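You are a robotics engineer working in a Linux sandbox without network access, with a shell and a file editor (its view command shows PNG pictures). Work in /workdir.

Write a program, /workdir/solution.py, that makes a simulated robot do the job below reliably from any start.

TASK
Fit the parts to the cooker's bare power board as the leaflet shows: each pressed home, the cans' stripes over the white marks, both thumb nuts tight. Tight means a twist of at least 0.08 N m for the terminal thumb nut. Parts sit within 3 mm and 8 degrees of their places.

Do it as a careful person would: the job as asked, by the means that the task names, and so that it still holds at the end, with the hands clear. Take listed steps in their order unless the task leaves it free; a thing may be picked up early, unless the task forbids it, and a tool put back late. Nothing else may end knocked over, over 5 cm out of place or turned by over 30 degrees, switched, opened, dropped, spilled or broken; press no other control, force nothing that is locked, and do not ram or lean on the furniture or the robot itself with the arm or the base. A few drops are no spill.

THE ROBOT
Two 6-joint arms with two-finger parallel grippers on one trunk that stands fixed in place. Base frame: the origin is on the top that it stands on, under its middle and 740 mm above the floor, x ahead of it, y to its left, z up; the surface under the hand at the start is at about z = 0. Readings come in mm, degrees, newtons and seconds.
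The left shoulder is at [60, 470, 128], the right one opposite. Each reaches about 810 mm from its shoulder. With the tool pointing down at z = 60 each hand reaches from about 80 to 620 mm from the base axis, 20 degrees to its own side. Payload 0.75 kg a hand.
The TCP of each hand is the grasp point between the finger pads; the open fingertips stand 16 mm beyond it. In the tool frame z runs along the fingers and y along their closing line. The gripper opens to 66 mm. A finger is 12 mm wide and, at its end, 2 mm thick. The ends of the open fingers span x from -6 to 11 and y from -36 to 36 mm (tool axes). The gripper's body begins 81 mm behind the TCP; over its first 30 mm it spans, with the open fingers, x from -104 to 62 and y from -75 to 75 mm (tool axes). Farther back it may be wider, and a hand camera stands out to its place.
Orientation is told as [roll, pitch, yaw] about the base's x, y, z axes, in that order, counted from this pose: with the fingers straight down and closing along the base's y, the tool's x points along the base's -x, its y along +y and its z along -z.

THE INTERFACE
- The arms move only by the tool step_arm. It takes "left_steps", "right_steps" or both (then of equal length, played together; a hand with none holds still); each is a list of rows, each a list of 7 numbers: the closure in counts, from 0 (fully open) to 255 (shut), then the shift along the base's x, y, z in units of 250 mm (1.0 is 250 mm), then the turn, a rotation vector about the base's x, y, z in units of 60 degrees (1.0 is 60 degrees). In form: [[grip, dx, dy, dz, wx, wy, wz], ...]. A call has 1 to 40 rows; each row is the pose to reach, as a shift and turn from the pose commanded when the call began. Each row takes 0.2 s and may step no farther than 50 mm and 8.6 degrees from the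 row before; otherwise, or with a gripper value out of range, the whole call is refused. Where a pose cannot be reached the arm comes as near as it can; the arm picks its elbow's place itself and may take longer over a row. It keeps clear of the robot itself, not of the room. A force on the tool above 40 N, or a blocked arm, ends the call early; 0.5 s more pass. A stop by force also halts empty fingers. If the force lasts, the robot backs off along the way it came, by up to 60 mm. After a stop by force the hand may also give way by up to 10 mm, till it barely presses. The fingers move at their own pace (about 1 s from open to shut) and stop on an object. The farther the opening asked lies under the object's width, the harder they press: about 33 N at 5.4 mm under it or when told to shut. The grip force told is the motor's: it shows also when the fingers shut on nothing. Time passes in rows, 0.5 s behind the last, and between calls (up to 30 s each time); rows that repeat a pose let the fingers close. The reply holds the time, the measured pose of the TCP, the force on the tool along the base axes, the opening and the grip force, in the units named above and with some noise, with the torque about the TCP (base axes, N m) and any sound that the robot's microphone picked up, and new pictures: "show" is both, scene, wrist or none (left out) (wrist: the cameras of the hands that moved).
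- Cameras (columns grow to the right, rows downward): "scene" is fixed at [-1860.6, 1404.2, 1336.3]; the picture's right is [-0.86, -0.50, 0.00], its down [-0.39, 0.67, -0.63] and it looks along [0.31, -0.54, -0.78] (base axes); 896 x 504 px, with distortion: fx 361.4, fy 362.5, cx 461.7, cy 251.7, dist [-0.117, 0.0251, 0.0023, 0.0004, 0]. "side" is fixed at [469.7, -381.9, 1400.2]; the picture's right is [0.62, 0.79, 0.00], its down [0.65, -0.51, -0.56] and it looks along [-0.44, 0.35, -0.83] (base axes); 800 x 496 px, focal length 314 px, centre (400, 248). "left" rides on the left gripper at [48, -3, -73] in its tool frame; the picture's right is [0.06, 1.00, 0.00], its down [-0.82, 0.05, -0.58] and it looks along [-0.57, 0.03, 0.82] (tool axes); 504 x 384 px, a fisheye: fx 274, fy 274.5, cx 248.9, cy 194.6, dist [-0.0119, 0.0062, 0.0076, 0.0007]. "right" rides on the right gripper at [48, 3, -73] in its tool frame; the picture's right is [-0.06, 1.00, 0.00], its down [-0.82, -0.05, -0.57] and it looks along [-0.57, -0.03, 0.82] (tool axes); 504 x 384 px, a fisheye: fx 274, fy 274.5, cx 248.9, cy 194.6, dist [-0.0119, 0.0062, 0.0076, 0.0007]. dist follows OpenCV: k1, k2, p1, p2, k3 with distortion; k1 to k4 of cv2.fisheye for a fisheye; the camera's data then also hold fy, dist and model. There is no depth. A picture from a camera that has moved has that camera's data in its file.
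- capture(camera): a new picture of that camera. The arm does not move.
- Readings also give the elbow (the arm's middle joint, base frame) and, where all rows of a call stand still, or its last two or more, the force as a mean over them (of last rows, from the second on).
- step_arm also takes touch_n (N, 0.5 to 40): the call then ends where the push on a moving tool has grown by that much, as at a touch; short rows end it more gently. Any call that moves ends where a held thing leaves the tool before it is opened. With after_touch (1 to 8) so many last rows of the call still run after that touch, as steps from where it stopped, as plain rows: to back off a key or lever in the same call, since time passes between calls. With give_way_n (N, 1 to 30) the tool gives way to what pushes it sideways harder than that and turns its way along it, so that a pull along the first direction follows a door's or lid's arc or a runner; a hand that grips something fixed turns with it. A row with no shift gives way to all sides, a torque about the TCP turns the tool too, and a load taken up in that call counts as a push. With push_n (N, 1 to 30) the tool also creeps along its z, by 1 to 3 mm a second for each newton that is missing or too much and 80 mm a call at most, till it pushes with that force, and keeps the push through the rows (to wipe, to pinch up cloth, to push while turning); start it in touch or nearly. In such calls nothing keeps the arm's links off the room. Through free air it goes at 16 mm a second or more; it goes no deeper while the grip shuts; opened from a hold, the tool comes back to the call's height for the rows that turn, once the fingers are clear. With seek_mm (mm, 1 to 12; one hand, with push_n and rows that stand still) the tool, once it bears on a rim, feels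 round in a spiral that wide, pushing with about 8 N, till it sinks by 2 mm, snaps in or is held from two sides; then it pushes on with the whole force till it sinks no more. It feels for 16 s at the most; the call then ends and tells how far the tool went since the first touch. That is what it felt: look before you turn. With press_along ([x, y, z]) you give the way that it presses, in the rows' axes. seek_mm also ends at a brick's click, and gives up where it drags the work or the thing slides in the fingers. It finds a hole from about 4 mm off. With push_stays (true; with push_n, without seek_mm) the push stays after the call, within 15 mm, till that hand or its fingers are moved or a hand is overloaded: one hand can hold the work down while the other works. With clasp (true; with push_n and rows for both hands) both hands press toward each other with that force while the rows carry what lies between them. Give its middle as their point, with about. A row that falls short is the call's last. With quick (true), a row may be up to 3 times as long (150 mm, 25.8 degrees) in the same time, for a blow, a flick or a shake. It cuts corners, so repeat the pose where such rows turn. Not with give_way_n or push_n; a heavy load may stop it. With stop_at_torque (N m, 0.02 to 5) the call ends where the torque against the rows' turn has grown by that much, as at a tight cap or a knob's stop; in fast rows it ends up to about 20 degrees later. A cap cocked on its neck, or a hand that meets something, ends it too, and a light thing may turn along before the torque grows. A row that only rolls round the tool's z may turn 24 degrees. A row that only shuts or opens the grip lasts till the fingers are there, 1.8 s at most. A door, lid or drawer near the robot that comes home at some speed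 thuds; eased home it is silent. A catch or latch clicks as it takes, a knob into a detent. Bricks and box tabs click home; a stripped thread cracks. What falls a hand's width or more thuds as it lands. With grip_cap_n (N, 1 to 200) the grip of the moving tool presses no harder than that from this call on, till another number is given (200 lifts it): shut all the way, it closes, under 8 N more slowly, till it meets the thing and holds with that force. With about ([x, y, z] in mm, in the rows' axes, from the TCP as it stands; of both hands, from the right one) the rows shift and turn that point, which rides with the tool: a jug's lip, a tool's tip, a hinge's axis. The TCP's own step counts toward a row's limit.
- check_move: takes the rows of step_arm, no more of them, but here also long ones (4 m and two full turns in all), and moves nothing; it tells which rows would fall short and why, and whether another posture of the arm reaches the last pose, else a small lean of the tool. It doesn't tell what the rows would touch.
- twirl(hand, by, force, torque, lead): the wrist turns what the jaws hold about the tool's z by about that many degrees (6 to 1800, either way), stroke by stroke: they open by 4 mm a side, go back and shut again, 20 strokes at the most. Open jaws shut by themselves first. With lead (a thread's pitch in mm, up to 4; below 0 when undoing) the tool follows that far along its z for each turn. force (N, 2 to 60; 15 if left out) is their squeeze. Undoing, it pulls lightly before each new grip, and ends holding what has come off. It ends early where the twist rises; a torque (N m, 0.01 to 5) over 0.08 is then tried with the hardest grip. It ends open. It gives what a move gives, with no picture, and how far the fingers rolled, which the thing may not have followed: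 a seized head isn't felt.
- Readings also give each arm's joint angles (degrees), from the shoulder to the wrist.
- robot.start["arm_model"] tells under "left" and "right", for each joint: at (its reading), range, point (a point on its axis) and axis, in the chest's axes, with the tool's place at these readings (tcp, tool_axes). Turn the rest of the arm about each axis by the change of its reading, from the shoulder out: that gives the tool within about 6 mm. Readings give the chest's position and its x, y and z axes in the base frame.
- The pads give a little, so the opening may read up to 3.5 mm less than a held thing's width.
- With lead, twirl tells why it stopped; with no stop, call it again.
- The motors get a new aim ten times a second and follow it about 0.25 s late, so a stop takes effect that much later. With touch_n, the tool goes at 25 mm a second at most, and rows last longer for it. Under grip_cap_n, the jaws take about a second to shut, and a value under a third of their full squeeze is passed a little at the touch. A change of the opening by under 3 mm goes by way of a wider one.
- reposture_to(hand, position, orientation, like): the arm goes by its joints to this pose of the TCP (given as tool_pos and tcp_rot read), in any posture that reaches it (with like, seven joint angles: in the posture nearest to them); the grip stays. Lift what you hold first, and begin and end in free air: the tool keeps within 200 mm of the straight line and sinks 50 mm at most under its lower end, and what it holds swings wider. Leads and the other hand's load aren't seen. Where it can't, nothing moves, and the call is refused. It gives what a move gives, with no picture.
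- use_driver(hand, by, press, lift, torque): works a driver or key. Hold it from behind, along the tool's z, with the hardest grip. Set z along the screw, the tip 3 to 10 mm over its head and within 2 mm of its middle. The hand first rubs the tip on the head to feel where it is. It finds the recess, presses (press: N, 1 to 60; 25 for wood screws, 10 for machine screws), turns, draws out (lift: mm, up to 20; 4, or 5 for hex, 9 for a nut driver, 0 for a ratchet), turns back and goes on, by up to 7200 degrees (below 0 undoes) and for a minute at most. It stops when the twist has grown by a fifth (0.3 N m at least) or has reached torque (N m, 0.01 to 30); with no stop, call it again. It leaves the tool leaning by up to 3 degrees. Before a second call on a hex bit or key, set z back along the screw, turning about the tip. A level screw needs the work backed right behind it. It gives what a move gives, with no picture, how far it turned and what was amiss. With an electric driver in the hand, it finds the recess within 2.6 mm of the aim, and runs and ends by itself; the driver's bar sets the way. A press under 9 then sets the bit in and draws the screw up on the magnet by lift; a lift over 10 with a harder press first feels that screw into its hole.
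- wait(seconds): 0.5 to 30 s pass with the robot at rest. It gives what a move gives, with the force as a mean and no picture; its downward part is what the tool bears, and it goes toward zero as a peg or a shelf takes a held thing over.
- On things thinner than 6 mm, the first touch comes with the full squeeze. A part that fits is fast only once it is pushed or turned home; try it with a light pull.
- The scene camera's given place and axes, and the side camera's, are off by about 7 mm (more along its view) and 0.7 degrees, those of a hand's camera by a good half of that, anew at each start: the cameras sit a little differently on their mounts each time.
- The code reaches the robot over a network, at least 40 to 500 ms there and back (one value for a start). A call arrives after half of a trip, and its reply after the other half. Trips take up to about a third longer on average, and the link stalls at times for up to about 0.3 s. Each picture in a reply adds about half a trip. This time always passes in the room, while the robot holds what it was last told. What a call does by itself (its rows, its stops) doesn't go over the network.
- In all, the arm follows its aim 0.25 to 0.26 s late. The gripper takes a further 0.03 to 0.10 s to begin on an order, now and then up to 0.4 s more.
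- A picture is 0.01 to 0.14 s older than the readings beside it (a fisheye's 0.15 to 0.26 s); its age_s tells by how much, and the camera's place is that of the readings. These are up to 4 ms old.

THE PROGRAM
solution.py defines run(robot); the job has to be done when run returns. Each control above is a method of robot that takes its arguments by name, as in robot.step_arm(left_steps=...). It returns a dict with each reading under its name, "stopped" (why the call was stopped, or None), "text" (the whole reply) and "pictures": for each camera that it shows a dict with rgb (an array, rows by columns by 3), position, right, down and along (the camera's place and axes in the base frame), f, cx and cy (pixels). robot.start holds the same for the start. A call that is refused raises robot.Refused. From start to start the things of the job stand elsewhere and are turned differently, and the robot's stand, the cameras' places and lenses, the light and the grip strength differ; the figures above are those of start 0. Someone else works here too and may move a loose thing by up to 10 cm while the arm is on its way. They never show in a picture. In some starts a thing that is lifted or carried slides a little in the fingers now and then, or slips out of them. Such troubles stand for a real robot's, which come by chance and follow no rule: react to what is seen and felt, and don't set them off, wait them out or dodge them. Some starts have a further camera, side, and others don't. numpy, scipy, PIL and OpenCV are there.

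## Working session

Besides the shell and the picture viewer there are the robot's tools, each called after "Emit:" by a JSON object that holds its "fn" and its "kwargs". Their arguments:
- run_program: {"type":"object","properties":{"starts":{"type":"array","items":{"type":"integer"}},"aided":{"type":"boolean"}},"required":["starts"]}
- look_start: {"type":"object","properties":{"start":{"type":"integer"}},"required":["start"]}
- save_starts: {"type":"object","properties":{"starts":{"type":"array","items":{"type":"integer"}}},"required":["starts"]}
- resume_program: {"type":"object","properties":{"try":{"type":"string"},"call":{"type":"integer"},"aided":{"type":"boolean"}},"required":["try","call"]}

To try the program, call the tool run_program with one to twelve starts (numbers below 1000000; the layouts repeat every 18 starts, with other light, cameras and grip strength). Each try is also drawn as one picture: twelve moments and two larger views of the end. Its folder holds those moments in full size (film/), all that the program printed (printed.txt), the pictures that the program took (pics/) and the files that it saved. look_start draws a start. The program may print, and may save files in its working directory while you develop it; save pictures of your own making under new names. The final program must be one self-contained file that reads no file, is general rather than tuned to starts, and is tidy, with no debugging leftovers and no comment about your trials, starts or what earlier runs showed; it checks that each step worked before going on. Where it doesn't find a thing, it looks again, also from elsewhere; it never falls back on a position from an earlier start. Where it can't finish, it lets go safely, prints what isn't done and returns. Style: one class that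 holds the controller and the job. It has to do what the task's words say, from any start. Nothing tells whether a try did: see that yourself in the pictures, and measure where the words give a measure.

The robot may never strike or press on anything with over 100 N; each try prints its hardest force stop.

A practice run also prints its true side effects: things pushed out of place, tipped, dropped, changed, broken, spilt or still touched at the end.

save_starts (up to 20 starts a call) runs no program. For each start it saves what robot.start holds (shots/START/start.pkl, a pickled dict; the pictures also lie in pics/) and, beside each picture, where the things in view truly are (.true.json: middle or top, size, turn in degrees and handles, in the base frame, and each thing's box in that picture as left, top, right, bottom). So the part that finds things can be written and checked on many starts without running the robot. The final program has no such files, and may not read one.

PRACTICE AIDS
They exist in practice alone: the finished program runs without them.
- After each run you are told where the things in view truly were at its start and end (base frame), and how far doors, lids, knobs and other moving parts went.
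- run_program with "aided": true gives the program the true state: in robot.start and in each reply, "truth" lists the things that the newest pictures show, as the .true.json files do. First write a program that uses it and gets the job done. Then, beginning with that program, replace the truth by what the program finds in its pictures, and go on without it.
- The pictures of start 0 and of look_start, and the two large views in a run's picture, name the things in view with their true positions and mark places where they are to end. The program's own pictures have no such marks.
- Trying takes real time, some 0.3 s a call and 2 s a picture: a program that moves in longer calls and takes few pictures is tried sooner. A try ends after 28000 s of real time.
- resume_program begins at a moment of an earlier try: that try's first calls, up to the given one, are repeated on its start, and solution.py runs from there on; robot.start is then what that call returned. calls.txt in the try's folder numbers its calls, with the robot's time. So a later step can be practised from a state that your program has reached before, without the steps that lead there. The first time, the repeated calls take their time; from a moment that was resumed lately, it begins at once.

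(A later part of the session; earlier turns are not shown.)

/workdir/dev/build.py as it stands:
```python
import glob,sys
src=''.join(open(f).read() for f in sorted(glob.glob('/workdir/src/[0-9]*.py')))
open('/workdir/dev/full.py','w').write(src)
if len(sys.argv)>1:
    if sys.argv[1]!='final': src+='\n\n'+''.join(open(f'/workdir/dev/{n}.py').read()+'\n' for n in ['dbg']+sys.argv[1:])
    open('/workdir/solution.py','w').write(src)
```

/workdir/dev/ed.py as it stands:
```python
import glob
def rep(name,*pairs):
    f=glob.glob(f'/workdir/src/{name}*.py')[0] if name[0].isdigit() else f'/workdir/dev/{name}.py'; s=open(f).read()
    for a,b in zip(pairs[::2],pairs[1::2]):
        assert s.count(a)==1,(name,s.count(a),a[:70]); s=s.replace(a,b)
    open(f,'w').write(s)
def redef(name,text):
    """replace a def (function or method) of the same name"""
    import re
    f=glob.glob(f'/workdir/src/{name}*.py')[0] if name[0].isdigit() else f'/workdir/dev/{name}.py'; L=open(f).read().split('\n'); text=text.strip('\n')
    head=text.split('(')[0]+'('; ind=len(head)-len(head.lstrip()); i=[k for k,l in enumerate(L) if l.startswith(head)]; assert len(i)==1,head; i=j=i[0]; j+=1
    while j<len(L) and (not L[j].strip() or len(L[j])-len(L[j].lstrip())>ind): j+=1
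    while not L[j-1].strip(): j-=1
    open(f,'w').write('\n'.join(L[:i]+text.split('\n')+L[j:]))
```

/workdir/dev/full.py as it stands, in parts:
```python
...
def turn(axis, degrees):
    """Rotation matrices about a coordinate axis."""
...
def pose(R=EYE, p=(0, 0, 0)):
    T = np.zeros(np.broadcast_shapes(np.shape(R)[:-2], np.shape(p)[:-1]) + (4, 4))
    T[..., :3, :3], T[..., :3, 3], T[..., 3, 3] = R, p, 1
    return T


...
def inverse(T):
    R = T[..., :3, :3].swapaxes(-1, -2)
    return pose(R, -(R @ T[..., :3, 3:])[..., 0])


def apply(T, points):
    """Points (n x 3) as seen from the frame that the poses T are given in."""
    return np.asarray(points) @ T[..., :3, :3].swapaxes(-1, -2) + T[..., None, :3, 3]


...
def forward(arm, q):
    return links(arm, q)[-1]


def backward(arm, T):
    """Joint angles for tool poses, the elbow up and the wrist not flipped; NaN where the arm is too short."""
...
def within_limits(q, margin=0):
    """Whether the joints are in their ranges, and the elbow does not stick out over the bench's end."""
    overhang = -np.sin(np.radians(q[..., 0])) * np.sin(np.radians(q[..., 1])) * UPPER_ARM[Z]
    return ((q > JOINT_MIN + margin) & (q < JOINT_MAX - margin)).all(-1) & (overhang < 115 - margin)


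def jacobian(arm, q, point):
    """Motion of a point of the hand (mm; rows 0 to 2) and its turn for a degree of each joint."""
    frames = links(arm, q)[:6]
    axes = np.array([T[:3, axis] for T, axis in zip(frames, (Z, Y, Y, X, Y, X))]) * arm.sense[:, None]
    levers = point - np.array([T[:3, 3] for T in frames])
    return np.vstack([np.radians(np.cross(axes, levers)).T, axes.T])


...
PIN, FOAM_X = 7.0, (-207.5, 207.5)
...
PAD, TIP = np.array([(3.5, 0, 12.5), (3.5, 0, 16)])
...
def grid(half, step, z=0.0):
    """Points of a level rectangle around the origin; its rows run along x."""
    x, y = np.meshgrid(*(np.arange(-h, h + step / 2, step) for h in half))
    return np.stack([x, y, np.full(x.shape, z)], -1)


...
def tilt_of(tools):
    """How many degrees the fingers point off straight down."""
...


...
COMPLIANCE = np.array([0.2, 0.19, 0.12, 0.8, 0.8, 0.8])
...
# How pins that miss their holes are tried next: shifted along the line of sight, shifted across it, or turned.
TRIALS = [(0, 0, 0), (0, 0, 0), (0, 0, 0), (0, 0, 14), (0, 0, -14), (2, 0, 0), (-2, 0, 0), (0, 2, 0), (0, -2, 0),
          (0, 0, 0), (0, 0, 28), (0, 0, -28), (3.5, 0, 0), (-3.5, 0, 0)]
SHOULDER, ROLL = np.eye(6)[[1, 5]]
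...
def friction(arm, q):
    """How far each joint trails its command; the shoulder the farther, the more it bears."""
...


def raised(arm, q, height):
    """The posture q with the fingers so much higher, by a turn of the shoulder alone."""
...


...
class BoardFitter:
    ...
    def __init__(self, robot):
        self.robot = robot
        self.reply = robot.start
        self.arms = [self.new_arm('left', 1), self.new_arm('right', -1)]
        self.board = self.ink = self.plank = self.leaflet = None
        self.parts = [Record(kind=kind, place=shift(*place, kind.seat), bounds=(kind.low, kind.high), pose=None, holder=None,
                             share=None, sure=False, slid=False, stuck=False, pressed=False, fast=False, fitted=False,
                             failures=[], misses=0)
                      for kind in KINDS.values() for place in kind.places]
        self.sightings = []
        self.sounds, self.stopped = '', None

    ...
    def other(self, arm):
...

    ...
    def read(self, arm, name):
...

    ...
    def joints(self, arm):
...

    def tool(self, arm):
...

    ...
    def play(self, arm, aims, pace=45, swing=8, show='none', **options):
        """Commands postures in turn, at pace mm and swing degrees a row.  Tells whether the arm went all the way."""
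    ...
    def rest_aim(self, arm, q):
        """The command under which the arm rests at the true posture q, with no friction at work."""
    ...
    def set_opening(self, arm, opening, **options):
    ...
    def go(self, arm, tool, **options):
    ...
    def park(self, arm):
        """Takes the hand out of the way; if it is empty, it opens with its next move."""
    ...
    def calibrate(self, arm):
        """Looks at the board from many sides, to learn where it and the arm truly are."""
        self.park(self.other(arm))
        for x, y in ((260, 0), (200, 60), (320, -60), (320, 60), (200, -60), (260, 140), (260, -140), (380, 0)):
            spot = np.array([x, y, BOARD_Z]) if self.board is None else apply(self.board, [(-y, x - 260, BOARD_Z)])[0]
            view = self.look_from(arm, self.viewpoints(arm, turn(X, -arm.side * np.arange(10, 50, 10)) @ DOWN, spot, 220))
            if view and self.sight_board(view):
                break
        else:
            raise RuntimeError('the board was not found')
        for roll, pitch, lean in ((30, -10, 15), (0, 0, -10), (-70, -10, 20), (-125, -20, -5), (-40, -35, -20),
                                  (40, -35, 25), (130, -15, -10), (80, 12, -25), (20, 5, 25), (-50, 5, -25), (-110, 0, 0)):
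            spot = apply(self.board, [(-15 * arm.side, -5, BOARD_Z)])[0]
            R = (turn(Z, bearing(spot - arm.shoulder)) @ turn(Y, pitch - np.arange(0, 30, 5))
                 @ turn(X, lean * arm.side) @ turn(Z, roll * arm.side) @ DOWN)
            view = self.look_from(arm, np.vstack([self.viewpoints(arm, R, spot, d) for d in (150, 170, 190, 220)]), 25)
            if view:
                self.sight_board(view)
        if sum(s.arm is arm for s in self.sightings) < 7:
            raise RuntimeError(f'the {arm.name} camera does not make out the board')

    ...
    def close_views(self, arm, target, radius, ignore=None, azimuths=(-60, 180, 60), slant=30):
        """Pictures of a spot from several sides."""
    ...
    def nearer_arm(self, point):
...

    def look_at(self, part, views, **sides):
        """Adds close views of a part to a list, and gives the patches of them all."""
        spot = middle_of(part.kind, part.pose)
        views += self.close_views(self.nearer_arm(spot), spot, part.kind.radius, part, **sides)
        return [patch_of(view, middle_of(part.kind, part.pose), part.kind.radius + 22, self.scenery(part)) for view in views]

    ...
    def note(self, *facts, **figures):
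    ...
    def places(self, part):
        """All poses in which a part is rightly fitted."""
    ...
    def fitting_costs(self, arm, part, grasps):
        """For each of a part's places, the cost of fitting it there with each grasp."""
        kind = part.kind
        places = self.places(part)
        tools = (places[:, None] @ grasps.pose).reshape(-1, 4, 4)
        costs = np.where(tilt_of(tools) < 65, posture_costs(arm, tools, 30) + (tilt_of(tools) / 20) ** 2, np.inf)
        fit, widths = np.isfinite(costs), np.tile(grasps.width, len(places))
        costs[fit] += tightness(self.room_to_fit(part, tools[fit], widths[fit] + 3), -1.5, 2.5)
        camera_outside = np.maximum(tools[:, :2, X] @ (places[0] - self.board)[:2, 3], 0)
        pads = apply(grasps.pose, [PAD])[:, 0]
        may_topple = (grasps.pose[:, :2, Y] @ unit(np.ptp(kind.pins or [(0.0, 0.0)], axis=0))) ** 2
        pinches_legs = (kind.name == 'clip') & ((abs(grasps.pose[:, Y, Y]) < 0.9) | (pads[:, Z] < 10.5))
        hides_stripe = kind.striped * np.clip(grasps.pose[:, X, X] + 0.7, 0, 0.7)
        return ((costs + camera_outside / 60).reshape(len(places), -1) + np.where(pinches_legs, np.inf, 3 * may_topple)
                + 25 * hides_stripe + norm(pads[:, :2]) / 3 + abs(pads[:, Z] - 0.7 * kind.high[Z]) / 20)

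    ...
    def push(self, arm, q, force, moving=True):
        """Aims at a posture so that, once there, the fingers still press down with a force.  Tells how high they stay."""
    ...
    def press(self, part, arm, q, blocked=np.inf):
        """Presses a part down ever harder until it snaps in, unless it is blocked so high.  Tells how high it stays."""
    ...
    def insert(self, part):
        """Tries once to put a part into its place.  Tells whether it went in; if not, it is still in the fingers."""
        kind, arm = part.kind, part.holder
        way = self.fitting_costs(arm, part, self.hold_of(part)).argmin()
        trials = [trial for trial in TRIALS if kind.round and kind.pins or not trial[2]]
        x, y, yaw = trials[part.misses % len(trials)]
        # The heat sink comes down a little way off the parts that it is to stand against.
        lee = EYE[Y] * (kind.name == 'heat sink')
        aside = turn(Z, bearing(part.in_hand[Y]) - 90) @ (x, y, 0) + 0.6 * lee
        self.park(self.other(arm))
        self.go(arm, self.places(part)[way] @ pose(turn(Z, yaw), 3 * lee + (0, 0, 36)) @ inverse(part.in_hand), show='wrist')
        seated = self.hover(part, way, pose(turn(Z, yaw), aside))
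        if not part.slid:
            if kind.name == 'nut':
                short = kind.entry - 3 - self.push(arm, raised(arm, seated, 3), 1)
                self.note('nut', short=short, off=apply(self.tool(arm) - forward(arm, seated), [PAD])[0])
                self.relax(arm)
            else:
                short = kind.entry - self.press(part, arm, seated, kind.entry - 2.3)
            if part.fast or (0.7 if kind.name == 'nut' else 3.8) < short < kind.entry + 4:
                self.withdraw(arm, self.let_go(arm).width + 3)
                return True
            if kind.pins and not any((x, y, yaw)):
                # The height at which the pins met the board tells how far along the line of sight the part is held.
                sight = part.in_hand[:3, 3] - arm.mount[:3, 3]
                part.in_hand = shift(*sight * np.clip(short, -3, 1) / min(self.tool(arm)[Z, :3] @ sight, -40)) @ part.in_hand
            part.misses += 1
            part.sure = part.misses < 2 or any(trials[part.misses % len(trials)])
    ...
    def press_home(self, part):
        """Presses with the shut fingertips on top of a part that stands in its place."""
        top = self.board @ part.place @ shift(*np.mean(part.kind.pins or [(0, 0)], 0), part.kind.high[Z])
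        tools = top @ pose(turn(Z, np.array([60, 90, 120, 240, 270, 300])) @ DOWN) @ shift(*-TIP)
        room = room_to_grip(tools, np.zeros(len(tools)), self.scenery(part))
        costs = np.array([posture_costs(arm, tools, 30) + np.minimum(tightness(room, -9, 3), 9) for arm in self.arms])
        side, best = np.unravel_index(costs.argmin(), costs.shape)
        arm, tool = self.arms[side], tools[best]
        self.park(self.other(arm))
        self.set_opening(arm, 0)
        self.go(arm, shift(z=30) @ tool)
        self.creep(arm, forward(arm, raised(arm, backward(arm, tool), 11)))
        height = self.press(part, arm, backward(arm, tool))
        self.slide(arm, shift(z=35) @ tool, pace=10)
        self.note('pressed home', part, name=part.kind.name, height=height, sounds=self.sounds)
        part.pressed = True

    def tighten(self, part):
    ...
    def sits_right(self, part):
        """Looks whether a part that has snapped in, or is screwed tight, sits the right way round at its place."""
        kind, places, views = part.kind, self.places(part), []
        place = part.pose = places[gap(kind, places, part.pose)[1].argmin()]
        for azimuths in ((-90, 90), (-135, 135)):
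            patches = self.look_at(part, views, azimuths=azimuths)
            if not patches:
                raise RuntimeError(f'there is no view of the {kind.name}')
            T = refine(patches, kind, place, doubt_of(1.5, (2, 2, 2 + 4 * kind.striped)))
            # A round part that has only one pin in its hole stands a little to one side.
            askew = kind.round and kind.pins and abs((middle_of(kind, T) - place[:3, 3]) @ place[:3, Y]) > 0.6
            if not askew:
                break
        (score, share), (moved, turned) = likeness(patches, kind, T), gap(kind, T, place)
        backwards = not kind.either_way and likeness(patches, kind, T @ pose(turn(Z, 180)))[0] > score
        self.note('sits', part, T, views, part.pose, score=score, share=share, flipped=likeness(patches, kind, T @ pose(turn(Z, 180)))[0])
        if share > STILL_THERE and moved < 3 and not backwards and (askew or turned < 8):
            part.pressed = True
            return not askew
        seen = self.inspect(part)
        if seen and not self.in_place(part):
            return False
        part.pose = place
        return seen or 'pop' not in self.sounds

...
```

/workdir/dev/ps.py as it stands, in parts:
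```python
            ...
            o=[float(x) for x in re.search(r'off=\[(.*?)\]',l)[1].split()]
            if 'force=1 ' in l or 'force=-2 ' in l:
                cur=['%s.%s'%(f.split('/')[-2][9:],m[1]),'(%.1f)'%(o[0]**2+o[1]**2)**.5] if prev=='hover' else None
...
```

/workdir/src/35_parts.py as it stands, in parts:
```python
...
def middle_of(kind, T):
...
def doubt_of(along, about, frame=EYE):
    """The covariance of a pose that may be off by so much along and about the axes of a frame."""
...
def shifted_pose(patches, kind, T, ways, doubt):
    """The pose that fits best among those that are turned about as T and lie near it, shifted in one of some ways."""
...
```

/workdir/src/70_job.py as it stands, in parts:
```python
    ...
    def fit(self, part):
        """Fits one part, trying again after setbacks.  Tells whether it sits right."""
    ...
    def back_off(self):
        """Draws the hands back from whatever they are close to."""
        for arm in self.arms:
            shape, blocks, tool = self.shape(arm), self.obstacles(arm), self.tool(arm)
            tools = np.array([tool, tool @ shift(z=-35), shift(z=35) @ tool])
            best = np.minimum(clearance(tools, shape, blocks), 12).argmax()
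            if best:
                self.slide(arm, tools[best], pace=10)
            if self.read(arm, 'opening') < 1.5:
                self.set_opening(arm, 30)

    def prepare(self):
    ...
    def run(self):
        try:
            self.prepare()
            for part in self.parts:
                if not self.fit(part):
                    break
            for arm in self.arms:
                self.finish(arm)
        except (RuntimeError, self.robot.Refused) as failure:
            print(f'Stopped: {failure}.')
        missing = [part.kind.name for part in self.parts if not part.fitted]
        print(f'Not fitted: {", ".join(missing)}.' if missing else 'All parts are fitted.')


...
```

```bash
cd /workdir/dev; cat > p1.py <<'E'
from ed import *
redef('60','''    def push(self, arm, q, force, level=0, moving=True):
        """Aims at a posture so that, once there, the fingers still press down with a force; held up at a level above it,
        they press harder but not sideways.  Tells how high they stay."""
        rise = jacobian(arm, q, apply(forward(arm, q), [PAD])[0])[Z]
        bending = COMPLIANCE * np.degrees(rise) / 1000
        aim = self.rest_aim(arm, raised(arm, q, level)) - bending * (force + level / (bending @ rise))
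        self.play(arm, [aim + friction(arm, q) * SHOULDER * moving] * 3, pace=5)
        return apply(self.tool(arm) - forward(arm, q), [PAD])[0, Z]
''')
redef('60','''    def press(self, part, arm, q, height=0, blocked=np.inf):
        """Presses a part down ever harder from a height until it snaps in, unless it stays blocked.  Tells how high it ends."""
        before = len(self.sounds)
        for force in (-1, 5, 10, 14, 18, 22):
            last, height = height, self.push(arm, q, force, max(height - 1.5, 0))
            sounds = self.sounds[before:]
            self.note('push', force=force, off=apply(self.tool(arm) - forward(arm, q), [PAD])[0], sounds=sounds, F=self.read(arm, 'wrist_force'))
            if self.stopped or sounds.rfind('snap') > sounds.rfind('pop') or height < -4 or force > 8 and height > max(blocked, last - 1):
                break
        self.push(arm, self.joints(arm), 2, moving=False)
        part.fast |= 'snap' in self.sounds[before:]
        return height
''')
rep('60',"""        trials = [trial for trial in TRIALS if kind.round and kind.pins or not trial[2]]
""","""        place = self.places(part)[way]
        trials = [(x, y, yaw) for x, y, yaw in TRIALS if not yaw or kind.round and kind.pins
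                  and within_limits(backward(arm, place @ pose(turn(Z, yaw)) @ inverse(part.in_hand)))]
""","self.go(arm, self.places(part)[way] @ pose(turn(Z, yaw), 3","self.go(arm, place @ pose(turn(Z, yaw), 3",
"""                short = kind.entry - self.press(part, arm, seated, kind.entry - 2.3)
""","""                height = PIN - 2.5 + self.push(arm, raised(arm, seated, PIN - 2.5), 0) if kind.pins else 0
                short = kind.entry - self.press(part, arm, seated, height, kind.entry - 2.3)
""",
"""        self.park(self.other(arm))
        part.failures.append(grasp.pose)
""","""        self.park(self.other(arm))
        if arm is not self.nearer_arm(middle_of(part.kind, part.pose)):
            patches = self.look_at(part, [], arm)
            part.pose = shifted_pose(patches, part.kind, part.pose, grid((3, 3), 3), doubt_of(3, 1)) if patches else part.pose
        part.failures.append(grasp.pose)
""")
rep('55',"def look_at(self, part, views, **sides):","def look_at(self, part, views, arm=None, **sides):","views += self.close_views(self.nearer_arm(spot), spot, part","views += self.close_views(arm or self.nearer_arm(spot), spot, part")
rep('58',"+ (tilt_of(tools) / 20) ** 2, np.inf)","+ (tilt_of(tools) / 18) ** 2.6, np.inf)")
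rep('50',"""(0, 0, 0), (0, 0, 14), (0, 0, -14), (2, 0, 0), (-2, 0, 0), (0, 2, 0), (0, -2, 0),""","""(0, 0, 0), (1.8, 0, 0), (-1.8, 0, 0), (0, 1.8, 0), (0, -1.8, 0), (0, 0, 14), (0, 0, -14),""")
rep('70','''"""Draws the hands back from whatever they are close to."""''','''"""Draws the hands back from whatever they are close to, and takes them out of the way."""''',
"""            if self.read(arm, 'opening') < 1.5:
                self.set_opening(arm, 30)
""","""        for arm in sorted(self.arms, key=lambda arm: bool(arm.held)):
            self.park(arm)
""")
E
python3 p1.py; grep -n "def shifted_pose" -A6 ../src/35_parts.py; sed -n '/def fit(self/,/return part.fitted/p' ../src/70_job.py | head -3; ./M 27:74 1 99 "TROUBLE|nudge|chain|inspect|again" xx | cut -c1-150 | head -24; ./M 27:73 1 12 "TROUBLE|nudge|chain|^!" xx | cut -c1-150
```

```text
267:def shifted_pose(patches, kind, T, ways, doubt):
268-    """The pose that fits best among those that are turned about as T and lie near it, shifted in one of some ways."""
269-    fits = [refine(patches, kind, shift(*way) @ T, doubt) for way in ways.reshape(-1, 3)]
270-    return max(fits, key=lambda fit: likeness(patches, kind, fit)[0] - gap(kind, fit, T)[0])
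271-
272-
273-def plan_view(views, points, scenery):
    def fit(self, part):
        """Fits one part, trying again after setbacks.  Tells whether it sits right."""
        self.sounds = ''
n2 again d[-0.2 -0.7 -0.7] r[-1 0 0] T[0 2 1] tilt 137 sc=257 sh=0.56
n4 chain RL 25.9 (w30 t165 p[24 0 5]) (w30 t0 p[-6 0 20]) picktilt 45
n8 chain RL 13.4 (w30 t162 p[25 0 6]) (w30 t0 p[-6 0 20])
n13 chain L 2.2 (w30 t0 p[-6 0 21])
n29 again d[0.1 -0.5 0] r[0 0 0] T[1 0 0] tilt 90 sc=120 sh=0.71
n31 chain LR 23.5 (w12 t90 p[0 0 4]) (w12 t0 p[0 0 16]) picktilt 16
n33 TROUBLE why=the left hand missed the blue can
n34 inspect at[107 161 7] up[-0.3 1 0] T[0 0 -1] tilt 90 sc=121 sh=0.71 lead=31.22
n36 chain LR 27.1 (w12 t90 p[0 0 4]) (w12 t15 p[0 0 16]) picktilt 30
n37 nudge start=[119.5 160.7 10.7] end=[100.5 160.7 10.7] middle=[107.4 160.7 7.1] tilt=0.00 cost=-12.38
n38 inspect at[100 160 6] up[0.8 0.6 0] T[1 0 0] tilt 90 sc=114 sh=0.72 lead=11.86
n40 chain LR 15.3 (w12 t105 p[0 0 4]) (w12 t15 p[0 0 16]) picktilt 16
n44 chain LR 13.3 (w12 t106 p[0 0 4]) (w12 t15 p[0 0 16])
n49 chain R 2.7 (w12 t10 p[-1 0 17])
n65 chain RLR 20.9 (w12 t13 p[-1 0 16]) (w12 t135 p[0 0 4]) (w12 t15 p[0 0 16])
n70 chain LR 10.7 (w12 t135 p[0 0 3]) (w12 t15 p[0 0 16])
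n75 chain R 0.7 (w12 t15 p[0 0 16])
n89 again d[0.1 0.4 -0.2] r[0 0 -1] T[3 -1 0] tilt 90 sc=101 sh=0.73
n91 chain RLR 30 (w12 t75 p[0 0 16]) (w12 t135 p[0 0 4]) (w12 t0 p[0 0 16]) picktilt 23
n95 chain RLR 20.8 (w12 t76 p[-4 1 19]) (w12 t135 p[0 0 4]) (w12 t0 p[0 0 16])
n4 chain LR 15.3 (w30 t180 p[10 0 12]) (w30 t0 p[-6 0 20]) picktilt 25
! l pick/close_on/creep left hand out of reach, approached as far as the arm can: row 4 (row 4: the arm would meet the robot's bod
n6 TROUBLE why=the left hand missed the heat sink
n9 chain LRL 29.8 (w30 t45 p[10 0 20]) (w30 t135 p[-6 0 5]) (w30 t0 p[-6 0 20]) picktilt 55
```

```bash
cd /workdir/dev; cat > p1.py <<'E'
from ed import *
redef('70','''    def fit(self, part):
        """Fits one part, trying again after setbacks.  Tells whether it sits right."""
        self.sounds = ''
        for _ in range(16):
            step = self.secure if part.fitted else self.advance
            if not self.attempt(step, part):
                self.attempt(self.back_off)
            elif step == self.secure:
                break
        return part.fitted

    def attempt(self, step, *arguments):
        """Takes a step.  Tells whether it went through without a setback."""
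        try:
            step(*arguments)
        except (RuntimeError, self.robot.Refused) as setback:
            print(f'Setback: {setback}.')
            self.note('TROUBLE', why=str(setback))
            return False
        return True
''')
s=open('/workdir/src/70_job.py').read(); a=s.index("        try:\n            self.prepare()"); b=s.index("        missing = [")
s=s[:a]+"""        if self.attempt(self.prepare):
            for part in self.parts:
                if not self.fit(part):
                    break
        for arm in self.arms:
            self.attempt(self.finish, arm)
"""+s[b:]
open('/workdir/src/70_job.py','w').write(s)
E
python3 p1.py; python3 build.py; python3 build.py e0; timeout 400 python3 mock.py "range(29,31)" "range(18)" fast 2>&1 | tail -5 | cut -c1-250; bash ms.sh ../runs/m_start{29,30}/log.txt | cut -c1-200 | tail; grep -c "==== " ../runs/m_start{29,30}/log.txt; grep -c " sits " ../runs/m_start{29,30}/log.txt; sed -i "s/'force=-2 ' in l/'force=-2 ' in l or 'force=-1 ' in l/" ps.py; grep -n "force=1 " sm.py
```

```text
m_start29: [buzzer: FAILED buzzer] 
m_start30: 
../runs/m_start29/log.txt:18
../runs/m_start30/log.txt:18
../runs/m_start29/log.txt:25
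../runs/m_start30/log.txt:18
7:        pr=len(re.findall('force=1 ',body)); bad=c['TROUBLE'] or pr>1 or c['pregrasp']>c['examine']+1 or c['examine']>2 or c['candidates'] or 'FAILED' in body or c['pressed']>1
```

```bash
cd /workdir/dev; sed -i "s/'force=1 '/'force=-?[12] '/" sm.py; awk '/==== buzzer/,/FAILED/' ../runs/m_start29/log.txt | grep -E "^n" | grep -E "sits|inspect|misfit" | cut -c1-140 | head -6; grep -n "snap" mock.py | cut -c1-260
```

```text
n156 #280 inspect at[57.8 158.9 6.0] up[0.6 -0.8 -0.0] score=50 share=0.70 lead=50
n157 #280 misfit  beside=289.77 above=-34.40 turned=90.91
n173 #313 sits d[-1.4 0.6 -0.0] r[0.3 0.7 0.0] score=50 share=0.70 flipped=50
n174 #316 inspect at[251.6 -61.7 45.5] up[-0.0 0.0 1.0] score=50 share=0.70 lead=50
n185 #335 sits d[1.4 -0.6 -0.0] r[-0.3 -0.7 0.0] score=50 share=0.70 flipped=50
n186 #338 inspect at[251.6 -61.7 45.5] up[0.0 -0.0 1.0] score=50 share=0.70 lead=50
46:            if norm(o[:2,3])<3 and o[2,3]<0.3: heard='snap'
```

```bash
cd /workdir/dev; python3 - <<'E'
from ed import *
rep('70',"@ place[:3, Y]) > 0.6\n","@ place[:3, Y]) > 0.6 + 0.15 * part.refits\n","""            part.pressed = True
            return not askew""","""            part.pressed, part.refits = True, part.refits + bool(askew)
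            return not askew""")
rep('50',"failures=[], misses=0)","failures=[], misses=0, refits=0)")
E
python3 build.py; python3 build.py e0; cp -r ../src /tmp/src_028
```

```text
(no output)
```

Emit:
{"fn": "run_program", "kwargs": {"starts": [81,82,83,84,85,86,87,88,89], "aided": true}}

```text
start 81: the program crashed; ended at 839 s after 217 calls; force stops 0; side effects: none; picture: runs/028_start81/film.png
truly, at the start (base frame, mm): power transistor middle [228.0, -250.0, 29.0], turned -90.0 degrees; bridge rectifier middle [338.0, -190.0, 29.0], turned -90.0 degrees; finned heat sink middle [471.0, 213.0, 13.0], turned -87.0 degrees; black box capacitor middle [485.0, -15.0, 9.0], turned -137.0 degrees; blue box capacitor middle [134.0, 174.0, 7.0], turned 16.0 degrees; ring choke middle [283.0, -366.0, 7.0], turned 45.0 degrees; yellow box capacitor middle [459.0, -296.0, 14.0], turned -134.0 degrees; disc varistor middle [283.0, 225.0, 27.0], turned -90.0 degrees; brown can capacitor middle [465.0, -161.0, 8.0], turned 85.0 degrees; small transformer middle [183.0, 246.0, 24.0], turned -14.0 degrees; blue can capacitor middle [205.0, 122.0, 20.0], turned -5.0 degrees; blue can capacitor middle [200.0, 83.0, 18.0], turned 0.0 degrees; round buzzer middle [282.0, 272.0, 21.0], turned 171.0 degrees; spring clip middle [194.0, -35.0, 26.0], turned -90.0 degrees; spring clip middle [194.0, -85.0, 26.0], turned -90.0 degrees; terminal thumb nut middle [245.0, 221.0, 27.0], turned 7.0 degrees
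truly, at the end (base frame, mm): power transistor middle [228.0, -250.0, 29.0], turned -90.0 degrees; bridge rectifier middle [338.0, -190.0, 29.0], turned -90.0 degrees; finned heat sink middle [471.0, 213.0, 13.0], turned -87.0 degrees; black box capacitor middle [485.0, -15.0, 9.0], turned -137.0 degrees; blue box capacitor middle [134.0, 174.0, 7.0], turned 16.0 degrees; ring choke middle [283.0, -366.0, 7.0], turned 45.0 degrees; yellow box capacitor middle [459.0, -296.0, 14.0], turned -134.0 degrees; disc varistor middle [283.0, 225.0, 27.0], turned -90.0 degrees; small transformer middle [183.0, 246.0, 24.0], turned -14.0 degrees; blue can capacitor middle [205.0, 122.0, 20.0], turned -5.0 degrees; blue can capacitor middle [200.0, 83.0, 18.0], turned 0.0 degrees; round buzzer middle [282.0, 272.0, 21.0], turned 171.0 degrees; spring clip middle [194.0, -35.0, 26.0], turned -90.0 degrees; spring clip middle [194.0, -85.0, 26.0], turned -90.0 degrees; terminal thumb nut middle [245.0, 221.0, 27.0], turned 7.0 degrees; terminal thumb nut middle [338.0, -255.0, 27.0], turned -90.0 degrees
^^^^^^^^^^^^^^^^^^^^^^^^^^^^^^^^^^^^^^^^^^^^^^^^^^^^^^^^^^^^^^^^^
  File "solution.py", line 2262, in take_stock
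    self.dump('prep', dict(ink=self.ink)); self.dump('survey', [v.id for v in views]); super().take_stock(views)
                                                                                       ~~~~~~~~~~~~~~~~~~^^^^^^^
  File "solution.py", line 1491, in take_stock
    self.search_around(part, T)
    ~~~~~~~~~~~~~~~~~~^^^^^^^^^
  File "solution.py", line 1593, in search_around
    return self.search(part, self.chart(self.close_views(self.nearer_arm(spot), spot, 70, slant=20)))
                                        ~~~~~~~~~~~~~~~~^^^^^^^^^^^^^^^^^^^^^^^^^^^^^^^^^^^^^^^^^^^
  File "solution.py", line 1461, in close_views
    if self.travel(arm, q[cost.argmin()], show='wrist'):
       ~~~~~~~~~~~^^^^^^^^^^^^^^^^^^^^^^^^^^^^^^^^^^^^^
  File "solution.py", line 1277, in travel
    return path is not None and self.move(arm, np.repeat(path, 2, 0)[:-1], pace=55, swing=13, quick=True, **options)
                                ~~~~~~~~~^^^^^^^^^^^^^^^^^^^^^^^^^^^^^^^^^^^^^^^^^^^^^^^^^^^^^^^^^^^^^^^^^^^^^^^^^^^
  File "solution.py", line 1201, in move
    return self.play(arm, aims + [aims[-1], aims[-1], self.rest_aim(arm, path[-1])] * rest, **options)
           ~~~~~~~~~^^^^^^^^^^^^^^^^^^^^^^^^^^^^^^^^^^^^^^^^^^^^^^^^^^^^^^^^^^^^^^^^^^^^^^^^^^^^^^^^^^
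  File "solution.py", line 1183, in play
    self.relax(each)
    ~~~~~~~~~~^^^^^^
  File "solution.py", line 1190, in relax
    self.resync(arm, self.rest_aim(arm, self.joints(arm)))
    ~~~~~~~~~~~^^^^^^^^^^^^^^^^^^^^^^^^^^^^^^^^^^^^^^^^^^^
  File "solution.py", line 1161, in resync
    return self.call('reposture_to', hand=arm.name, position=T[:3, 3].tolist(), orientation=angles.tolist(),
           ~~~~~~~~~^^^^^^^^^^^^^^^^^^^^^^^^^^^^^^^^^^^^^^^^^^^^^^^^^^^^^^^^^^^^^^^^^^^^^^^^^^^^^^^^^^^^^^^^
                     like=np.insert(arm.aim, 2, 0).tolist())
                     ^^^^^^^^^^^^^^^^^^^^^^^^^^^^^^^^^^^^^^^
  File "solution.py", line 2228, in call
    o = super().call(control, **k); self.n += 1
  File "solution.py", line 1149, in call
    self.reply = getattr(self.robot, control)(**arguments)
                 ~~~~~~~~~~~~~~~~~~~~~~~~~~~~^^^^^^^^^^^^^
           ~~~~~~~~~~~~^^
Refused: it found no way there; nothing moved

start 82: the program crashed; ended at 3 s after 3 calls; force stops 0; side effects: none; picture: runs/028_start82/film.png
truly, at the start (base frame, mm): bridge rectifier middle [288.0, -190.0, 29.0], turned -90.0 degrees; finned heat sink middle [381.0, 189.0, 30.0], turned -20.0 degrees; black box capacitor middle [366.0, -327.0, 13.0], turned 1.0 degrees; blue box capacitor middle [295.0, 298.0, 11.0], turned -180.0 degrees; yellow box capacitor middle [219.0, -311.0, 19.0], turned -85.0 degrees; disc varistor middle [233.0, 225.0, 27.0], turned -90.0 degrees; brown can capacitor middle [265.0, -362.0, 8.0], turned -101.0 degrees; small transformer middle [412.0, 43.0, 12.0], turned -162.0 degrees; blue can capacitor middle [439.0, -85.0, 6.0], turned -38.0 degrees; spring clip middle [144.0, -35.0, 26.0], turned -90.0 degrees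; terminal thumb nut middle [226.0, 190.0, 27.0], turned 41.0 degrees; terminal thumb nut middle [228.0, -272.0, 27.0], turned 162.0 degrees; circuit board holder middle [263.0, -15.0, 38.0], turned -90.0 degrees; circuit job board middle [258.0, -15.0, 16.0], turned -90.0 degrees; power board leaflet middle [571.0, 7.0, 133.0], turned -90.0 degrees
truly, at the end (base frame, mm): power transistor middle [178.0, -250.0, 29.0], turned -90.0 degrees; bridge rectifier middle [288.0, -190.0, 29.0], turned -90.0 degrees; finned heat sink middle [381.0, 189.0, 30.0], turned -20.0 degrees; black box capacitor middle [366.0, -327.0, 13.0], turned 1.0 degrees; blue box capacitor middle [295.0, 298.0, 11.0], turned -180.0 degrees; ring choke middle [131.0, -286.0, 19.0], turned -171.0 degrees; yellow box capacitor middle [219.0, -311.0, 19.0], turned -85.0 degrees; disc varistor middle [233.0, 225.0, 27.0], turned -90.0 degrees; brown can capacitor middle [265.0, -362.0, 8.0], turned -101.0 degrees; small transformer middle [412.0, 43.0, 12.0], turned -162.0 degrees; blue can capacitor middle [439.0, -85.0, 6.0], turned -38.0 degrees; spring clip middle [144.0, -35.0, 26.0], turned -90.0 degrees; terminal thumb nut middle [226.0, 190.0, 27.0], turned 41.0 degrees; terminal thumb nut middle [228.0, -272.0, 27.0], turned 162.0 degrees; circuit board holder middle [263.0, -15.0, 38.0], turned -90.0 degrees; circuit job board middle [258.0, -15.0, 16.0], turned -90.0 degrees
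Traceback (most recent call last):
  File "solution.py", line 2312, in run
    F = Dbg(robot); F.prepare()
                    ~~~~~~~~~^^
  File "solution.py", line 2165, in prepare
    self.calibrate(arm)
    ~~~~~~~~~~~~~~^^^^^
  File "solution.py", line 1335, in calibrate
    raise RuntimeError('the board was not found')
RuntimeError: the board was not found

start 83: the program ran to its end; ended at 2643 s after 1197 calls; force stops 0; side effects: none; picture: runs/028_start83/film.png
truly, at the start (base frame, mm): power transistor middle [178.0, -250.0, 29.0], turned -90.0 degrees; bridge rectifier middle [288.0, -190.0, 29.0], turned -90.0 degrees; finned heat sink middle [408.0, 215.0, 22.0], turned -162.0 degrees; black box capacitor middle [444.0, 23.0, 9.0], turned 63.0 degrees; blue box capacitor middle [157.0, 323.0, 7.0], turned 11.0 degrees; ring choke middle [389.0, -64.0, 19.0], turned -39.0 degrees; yellow box capacitor middle [377.0, -307.0, 19.0], turned -160.0 degrees; disc varistor middle [233.0, 225.0, 27.0], turned -90.0 degrees; small transformer middle [289.0, 296.0, 12.0], turned 11.0 degrees; blue can capacitor middle [211.0, 322.0, 6.0], turned -99.0 degrees; blue can capacitor middle [232.0, -282.0, 28.0], turned 100.0 degrees; spring clip middle [144.0, -35.0, 26.0], turned -90.0 degrees; spring clip middle [144.0, -85.0, 26.0], turned -90.0 degrees; terminal thumb nut middle [213.0, 165.0, 27.0], turned -180.0 degrees; terminal thumb nut middle [308.0, -252.0, 27.0], turned 134.0 degrees; ceramic fuse middle [143.0, 35.0, 25.0], turned -90.0 degrees
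truly, at the end (base frame, mm): power transistor middle [290.0, -21.0, 50.0], turned 90.0 degrees; finned heat sink middle [308.0, -43.0, 51.0], turned -91.0 degrees; black box capacitor middle [311.0, 31.0, 53.0], turned -90.0 degrees; blue box capacitor middle [275.0, 31.0, 51.0], turned -90.0 degrees; ring choke middle [294.0, 74.0, 56.0], turned -90.0 degrees; yellow box capacitor middle [244.0, 65.0, 50.0], turned 90.0 degrees; disc varistor middle [209.0, 16.0, 48.0], turned 90.0 degrees; brown can capacitor middle [241.0, 19.0, 51.0], turned -90.0 degrees; small transformer middle [247.0, -19.0, 47.0], turned 90.0 degrees; blue can capacitor middle [211.0, -54.0, 49.0], turned -90.0 degrees; blue can capacitor middle [211.0, -21.0, 49.0], turned -90.0 degrees; round buzzer middle [249.0, -57.0, 44.0], turned -90.0 degrees; spring clip middle [292.0, -21.0, 60.0], turned 89.0 degrees; terminal thumb nut middle [217.0, -100.0, 62.0], turned -170.0 degrees; ceramic fuse middle [210.0, 59.0, 50.0], turned -90.0 degrees; power board leaflet middle [566.0, -122.0, 133.0], turned -90.0 degrees
Setback: the blue can left the fingers.

start 84: the program crashed; ended at 4 s after 3 calls; force stops 0; side effects: none; picture: runs/028_start84/film.png
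truly, at the start (base frame, mm): power transistor middle [128.0, -250.0, 29.0], turned -90.0 degrees; bridge rectifier middle [238.0, -190.0, 29.0], turned -90.0 degrees; finned heat sink middle [372.0, 140.0, 13.0], turned 102.0 degrees; black box capacitor middle [306.0, -330.0, 13.0], turned -3.0 degrees; blue box capacitor middle [47.0, 267.0, 7.0], turned -88.0 degrees; ring choke middle [321.0, -37.0, 19.0], turned -177.0 degrees; disc varistor middle [183.0, 225.0, 27.0], turned -90.0 degrees; brown can capacitor middle [93.0, -331.0, 8.0], turned -78.0 degrees; small transformer middle [53.0, 116.0, 12.0], turned -68.0 degrees; blue can capacitor middle [229.0, 295.0, 6.0], turned -69.0 degrees; blue can capacitor middle [56.0, -272.0, 6.0], turned -172.0 degrees; round buzzer middle [87.0, 102.0, 21.0], turned 110.0 degrees; spring clip middle [94.0, -35.0, 26.0], turned -90.0 degrees; spring clip middle [94.0, -85.0, 26.0], turned -90.0 degrees; terminal thumb nut middle [210.0, 194.0, 27.0], turned 112.0 degrees; terminal thumb nut middle [194.0, -206.0, 27.0], turned 123.0 degrees
truly, at the end (base frame, mm): power transistor middle [128.0, -250.0, 29.0], turned -90.0 degrees; bridge rectifier middle [238.0, -190.0, 29.0], turned -90.0 degrees; finned heat sink middle [372.0, 140.0, 13.0], turned 102.0 degrees; black box capacitor middle [306.0, -330.0, 13.0], turned -3.0 degrees; blue box capacitor middle [47.0, 267.0, 7.0], turned -88.0 degrees; ring choke middle [321.0, -37.0, 19.0], turned -177.0 degrees; disc varistor middle [183.0, 225.0, 27.0], turned -90.0 degrees; brown can capacitor middle [93.0, -331.0, 8.0], turned -78.0 degrees; small transformer middle [53.0, 116.0, 12.0], turned -68.0 degrees; blue can capacitor middle [229.0, 295.0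, 6.0], turned -69.0 degrees; round buzzer middle [87.0, 102.0, 21.0], turned 110.0 degrees; spring clip middle [94.0, -35.0, 26.0], turned -90.0 degrees; spring clip middle [94.0, -85.0, 26.0], turned -90.0 degrees; terminal thumb nut middle [210.0, 194.0, 27.0], turned 112.0 degrees; terminal thumb nut middle [194.0, -206.0, 27.0], turned 123.0 degrees; ceramic fuse middle [93.0, 35.0, 25.0], turned -90.0 degrees
Traceback (most recent call last):
  File "solution.py", line 2312, in run
    F = Dbg(robot); F.prepare()
                    ~~~~~~~~~^^
  File "solution.py", line 2165, in prepare
    self.calibrate(arm)
    ~~~~~~~~~~~~~~^^^^^
  File "solution.py", line 1335, in calibrate
    raise RuntimeError('the board was not found')
RuntimeError: the board was not found

start 85: the program ran to its end; ended at 2603 s after 1104 calls; force stops 0; side effects: none; picture: runs/028_start85/film.png
truly, at the start (base frame, mm): power transistor middle [128.0, -300.0, 29.0], turned -90.0 degrees; bridge rectifier middle [238.0, -240.0, 29.0], turned -90.0 degrees; finned heat sink middle [132.0, 280.0, 16.0], turned 39.0 degrees; black box capacitor middle [22.0, -296.0, 18.0], turned -3.0 degrees; blue box capacitor middle [324.0, 247.0, 14.0], turned 132.0 degrees; ring choke middle [382.0, -247.0, 7.0], turned -37.0 degrees; yellow box capacitor middle [402.0, -53.0, 7.0], turned -85.0 degrees; disc varistor middle [183.0, 175.0, 27.0], turned -90.0 degrees; brown can capacitor middle [337.0, -137.0, 20.0], turned -73.0 degrees; small transformer middle [225.0, 253.0, 12.0], turned -52.0 degrees; blue can capacitor middle [27.0, 205.0, 6.0], turned -111.0 degrees; blue can capacitor middle [321.0, -418.0, 6.0], turned -99.0 degrees; round buzzer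 middle [279.0, 212.0, 21.0], turned 159.0 degrees; spring clip middle [94.0, -85.0, 26.0], turned -90.0 degrees; spring clip middle [94.0, -135.0, 26.0], turned -90.0 degrees; terminal thumb nut middle [235.0, 135.0, 27.0], turned -111.0 degrees
truly, at the end (base frame, mm): power transistor middle [242.0, -73.0, 50.0], turned 90.0 degrees; bridge rectifier middle [242.0, -113.0, 50.0], turned -90.0 degrees; finned heat sink middle [259.0, -95.0, 51.0], turned -90.0 degrees; black box capacitor middle [263.0, -20.0, 53.0], turned 90.0 degrees; blue box capacitor middle [227.0, -21.0, 51.0], turned 90.0 degrees; ring choke middle [245.0, 22.0, 56.0], turned 90.0 degrees; yellow box capacitor middle [195.0, 13.0, 50.0], turned 90.0 degrees; disc varistor middle [161.0, -37.0, 48.0], turned -90.0 degrees; brown can capacitor middle [193.0, -33.0, 51.0], turned -90.0 degrees; small transformer middle [198.0, -71.0, 47.0], turned -90.0 degrees; blue can capacitor middle [162.0, -73.0, 49.0], turned -90.0 degrees; blue can capacitor middle [162.0, -105.0, 49.0], turned -90.0 degrees; round buzzer middle [200.0, -107.0, 44.0], turned 90.0 degrees; spring clip middle [243.0, -113.0, 60.0], turned 90.0 degrees; spring clip middle [243.0, -73.0, 60.0], turned 90.0 degrees; terminal thumb nut middle [168.0, -152.0, 62.0], turned 140.0 degrees
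Setback: the right hand missed the fuse.

start 86: the program ran to its end; ended at 2405 s after 1027 calls; force stops 0; side effects: none; picture: runs/028_start86/film.png
truly, at the start (base frame, mm): power transistor middle [128.0, -250.0, 29.0], turned -90.0 degrees; bridge rectifier middle [238.0, -190.0, 29.0], turned -90.0 degrees; finned heat sink middle [364.0, 54.0, 20.0], turned -39.0 degrees; black box capacitor middle [267.0, -366.0, 9.0], turned 125.0 degrees; blue box capacitor middle [388.0, -35.0, 7.0], turned -151.0 degrees; ring choke middle [409.0, -312.0, 7.0], turned -151.0 degrees; yellow box capacitor middle [187.0, -310.0, 19.0], turned 18.0 degrees; brown can capacitor middle [270.0, -294.0, 24.0], turned -9.0 degrees; small transformer middle [203.0, 307.0, 12.0], turned -73.0 degrees; blue can capacitor middle [269.0, 309.0, 6.0], turned -31.0 degrees; blue can capacitor middle [371.0, -142.0, 6.0], turned -89.0 degrees; terminal thumb nut middle [279.0, 210.0, 27.0], turned 151.0 degrees; terminal thumb nut middle [299.0, -274.0, 27.0], turned 116.0 degrees
truly, at the end (base frame, mm): finned heat sink middle [259.0, -45.0, 51.0], turned -90.0 degrees; black box capacitor middle [263.0, 29.0, 52.0], turned -90.0 degrees; blue box capacitor middle [227.0, 30.0, 52.0], turned 90.0 degrees; ring choke middle [245.0, 72.0, 56.0], turned -90.0 degrees; yellow box capacitor middle [195.0, 63.0, 50.0], turned -90.0 degrees; disc varistor middle [161.0, 13.0, 48.0], turned -90.0 degrees; brown can capacitor middle [193.0, 17.0, 51.0], turned -90.0 degrees; small transformer middle [198.0, -21.0, 47.0], turned 90.0 degrees; blue can capacitor middle [162.0, -56.0, 49.0], turned -90.0 degrees; blue can capacitor middle [162.0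, -23.0, 49.0], turned -90.0 degrees; terminal thumb nut middle [168.0, -102.0, 62.0], turned -45.0 degrees; ceramic fuse middle [161.0, 57.0, 49.0], turned -90.0 degrees

start 87: the program ran to its end; ended at 2682 s after 1119 calls; force stops 0; side effects: none; picture: runs/028_start87/film.png
truly, at the start (base frame, mm): power transistor middle [178.0, -250.0, 29.0], turned -90.0 degrees; bridge rectifier middle [288.0, -190.0, 29.0], turned -90.0 degrees; finned heat sink middle [105.0, 152.0, 20.0], turned 176.0 degrees; black box capacitor middle [422.0, 23.0, 9.0], turned -75.0 degrees; blue box capacitor middle [426.0, 68.0, 7.0], turned -177.0 degrees; ring choke middle [175.0, -337.0, 7.0], turned -42.0 degrees; yellow box capacitor middle [289.0, -359.0, 7.0], turned 164.0 degrees; disc varistor middle [233.0, 225.0, 27.0], turned -90.0 degrees; brown can capacitor middle [72.0, -255.0, 8.0], turned 124.0 degrees; blue can capacitor middle [428.0, 103.0, 6.0], turned -77.0 degrees; blue can capacitor middle [371.0, -296.0, 18.0], turned -42.0 degrees; round buzzer middle [342.0, 277.0, 21.0], turned 8.0 degrees; spring clip middle [144.0, -35.0, 26.0], turned -90.0 degrees; spring clip middle [144.0, -85.0, 26.0], turned -90.0 degrees; terminal thumb nut middle [241.0, 193.0, 27.0], turned -67.0 degrees; terminal thumb nut middle [231.0, -208.0, 27.0], turned 162.0 degrees
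truly, at the end (base frame, mm): finned heat sink middle [310.0, -45.0, 51.0], turned -90.0 degrees; black box capacitor middle [313.0, 30.0, 52.0], turned 90.0 degrees; blue box capacitor middle [277.0, 30.0, 51.0], turned -90.0 degrees; ring choke middle [296.0, 72.0, 56.0], turned -90.0 degrees; yellow box capacitor middle [245.0, 63.0, 50.0], turned 90.0 degrees; disc varistor middle [211.0, 13.0, 48.0], turned -90.0 degrees; brown can capacitor middle [243.0, 17.0, 51.0], turned -90.0 degrees; small transformer middle [249.0, -21.0, 47.0], turned -90.0 degrees; blue can capacitor middle [213.0, -23.0, 49.0], turned -90.0 degrees; blue can capacitor middle [213.0, -56.0, 49.0], turned -90.0 degrees; round buzzer middle [251.0, -57.0, 44.0], turned -90.0 degrees; terminal thumb nut middle [219.0, -102.0, 62.0], turned -19.0 degrees; ceramic fuse middle [211.0, 57.0, 49.0], turned -90.0 degrees; power board leaflet middle [578.0, -66.0, 133.0], turned -91.0 degrees; circuit board holder middle [263.0, -15.0, 38.0], turned -90.0 degrees
Setback: the right hand missed the blue can.
Setback: the right hand missed the choke.

start 88: the program ran to its end; ended at 2611 s after 1127 calls; force stops 0; side effects: none; picture: runs/028_start88/film.png
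truly, at the start (base frame, mm): power transistor middle [228.0, -200.0, 29.0], turned -90.0 degrees; bridge rectifier middle [338.0, -140.0, 29.0], turned -90.0 degrees; finned heat sink middle [466.0, 163.0, 19.0], turned 56.0 degrees; black box capacitor middle [321.0, -301.0, 9.0], turned -14.0 degrees; blue box capacitor middle [145.0, 257.0, 7.0], turned -95.0 degrees; ring choke middle [487.0, 68.0, 7.0], turned 81.0 degrees; yellow box capacitor middle [429.0, 77.0, 19.0], turned 96.0 degrees; disc varistor middle [283.0, 275.0, 27.0], turned -90.0 degrees; brown can capacitor middle [499.0, -227.0, 8.0], turned -157.0 degrees; small transformer middle [184.0, 360.0, 12.0], turned 20.0 degrees; blue can capacitor middle [443.0, -80.0, 18.0], turned 40.0 degrees; blue can capacitor middle [406.0, -245.0, 19.0], turned -28.0 degrees; round buzzer middle [253.0, 351.0, 7.0], turned 52.0 degrees; spring clip middle [194.0, 15.0, 26.0], turned -90.0 degrees; spring clip middle [194.0, -35.0, 26.0], turned -90.0 degrees; terminal thumb nut middle [315.0, 221.0, 27.0], turned -76.0 degrees
truly, at the end (base frame, mm): finned heat sink middle [359.0, 5.0, 51.0], turned -90.0 degrees; black box capacitor middle [363.0, 80.0, 53.0], turned -90.0 degrees; blue box capacitor middle [327.0, 80.0, 51.0], turned 90.0 degrees; ring choke middle [344.0, 122.0, 56.0], turned -90.0 degrees; yellow box capacitor middle [295.0, 112.0, 50.0], turned 90.0 degrees; disc varistor middle [261.0, 64.0, 48.0], turned 90.0 degrees; brown can capacitor middle [293.0, 68.0, 51.0], turned -90.0 degrees; small transformer middle [298.0, 29.0, 47.0], turned 90.0 degrees; blue can capacitor middle [262.0, 27.0, 49.0], turned -90.0 degrees; blue can capacitor middle [262.0, -5.0, 49.0],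 turned -90.0 degrees; round buzzer middle [300.0, -8.0, 44.0], turned 90.0 degrees; spring clip middle [343.0, -13.0, 60.0], turned 90.0 degrees; terminal thumb nut middle [268.0, -52.0, 62.0], turned -120.0 degrees; ceramic fuse middle [261.0, 107.0, 50.0], turned 90.0 degrees; circuit board holder middle [312.0, 35.0, 38.0], turned -90.0 degrees; circuit job board middle [308.0, 35.0, 16.0], turned -90.0 degrees

start 89: the program ran to its end; ended at 2548 s after 1035 calls; force stops 0; side effects: none; picture: runs/028_start89/film.png
truly, at the start (base frame, mm): power transistor middle [178.0, -200.0, 29.0], turned -90.0 degrees; bridge rectifier middle [288.0, -140.0, 29.0], turned -90.0 degrees; finned heat sink middle [129.0, 245.0, 25.0], turned 89.0 degrees; black box capacitor middle [441.0, 45.0, 9.0], turned -69.0 degrees; blue box capacitor middle [195.0, 334.0, 19.0], turned 146.0 degrees; ring choke middle [384.0, -260.0, 19.0], turned 12.0 degrees; yellow box capacitor middle [199.0, -249.0, 20.0], turned -173.0 degrees; disc varistor middle [233.0, 275.0, 27.0], turned -90.0 degrees; brown can capacitor middle [467.0, -212.0, 8.0], turned -99.0 degrees; small transformer middle [489.0, 262.0, 8.0], turned 131.0 degrees; blue can capacitor middle [420.0, 205.0, 6.0], turned -153.0 degrees; blue can capacitor middle [297.0, -317.0, 6.0], turned -104.0 degrees; round buzzer middle [270.0, 365.0, 7.0], turned 108.0 degrees; spring clip middle [144.0, 15.0, 26.0], turned -90.0 degrees; spring clip middle [144.0, -35.0, 26.0], turned -90.0 degrees; terminal thumb nut middle [271.0, 286.0, 27.0], turned 102.0 degrees
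truly, at the end (base frame, mm): finned heat sink middle [310.0, 5.0, 51.0], turned -90.0 degrees; black box capacitor middle [313.0, 80.0, 52.0], turned -90.0 degrees; blue box capacitor middle [277.0, 80.0, 51.0], turned 90.0 degrees; ring choke middle [294.0, 122.0, 56.0], turned -90.0 degrees; yellow box capacitor middle [245.0, 113.0, 50.0], turned 90.0 degrees; disc varistor middle [211.0, 64.0, 48.0], turned -90.0 degrees; brown can capacitor middle [243.0, 68.0, 51.0], turned -90.0 degrees; small transformer middle [248.0, 29.0, 47.0], turned -90.0 degrees; blue can capacitor middle [213.0, 27.0, 49.0], turned -90.0 degrees; blue can capacitor middle [212.0, -5.0, 49.0], turned -90.0 degrees; round buzzer middle [250.0, -8.0, 44.0], turned 90.0 degrees; terminal thumb nut middle [218.0, -52.0, 62.0], turned 110.0 degrees; terminal thumb nut middle [270.0, -52.0, 62.0], turned 58.0 degrees; ceramic fuse middle [211.0, 108.0, 49.0], turned 90.0 degrees; circuit board holder middle [263.0, 35.0, 38.0], turned -90.0 degrees; circuit job board middle [258.0, 35.0, 16.0], turned -90.0 degrees
```

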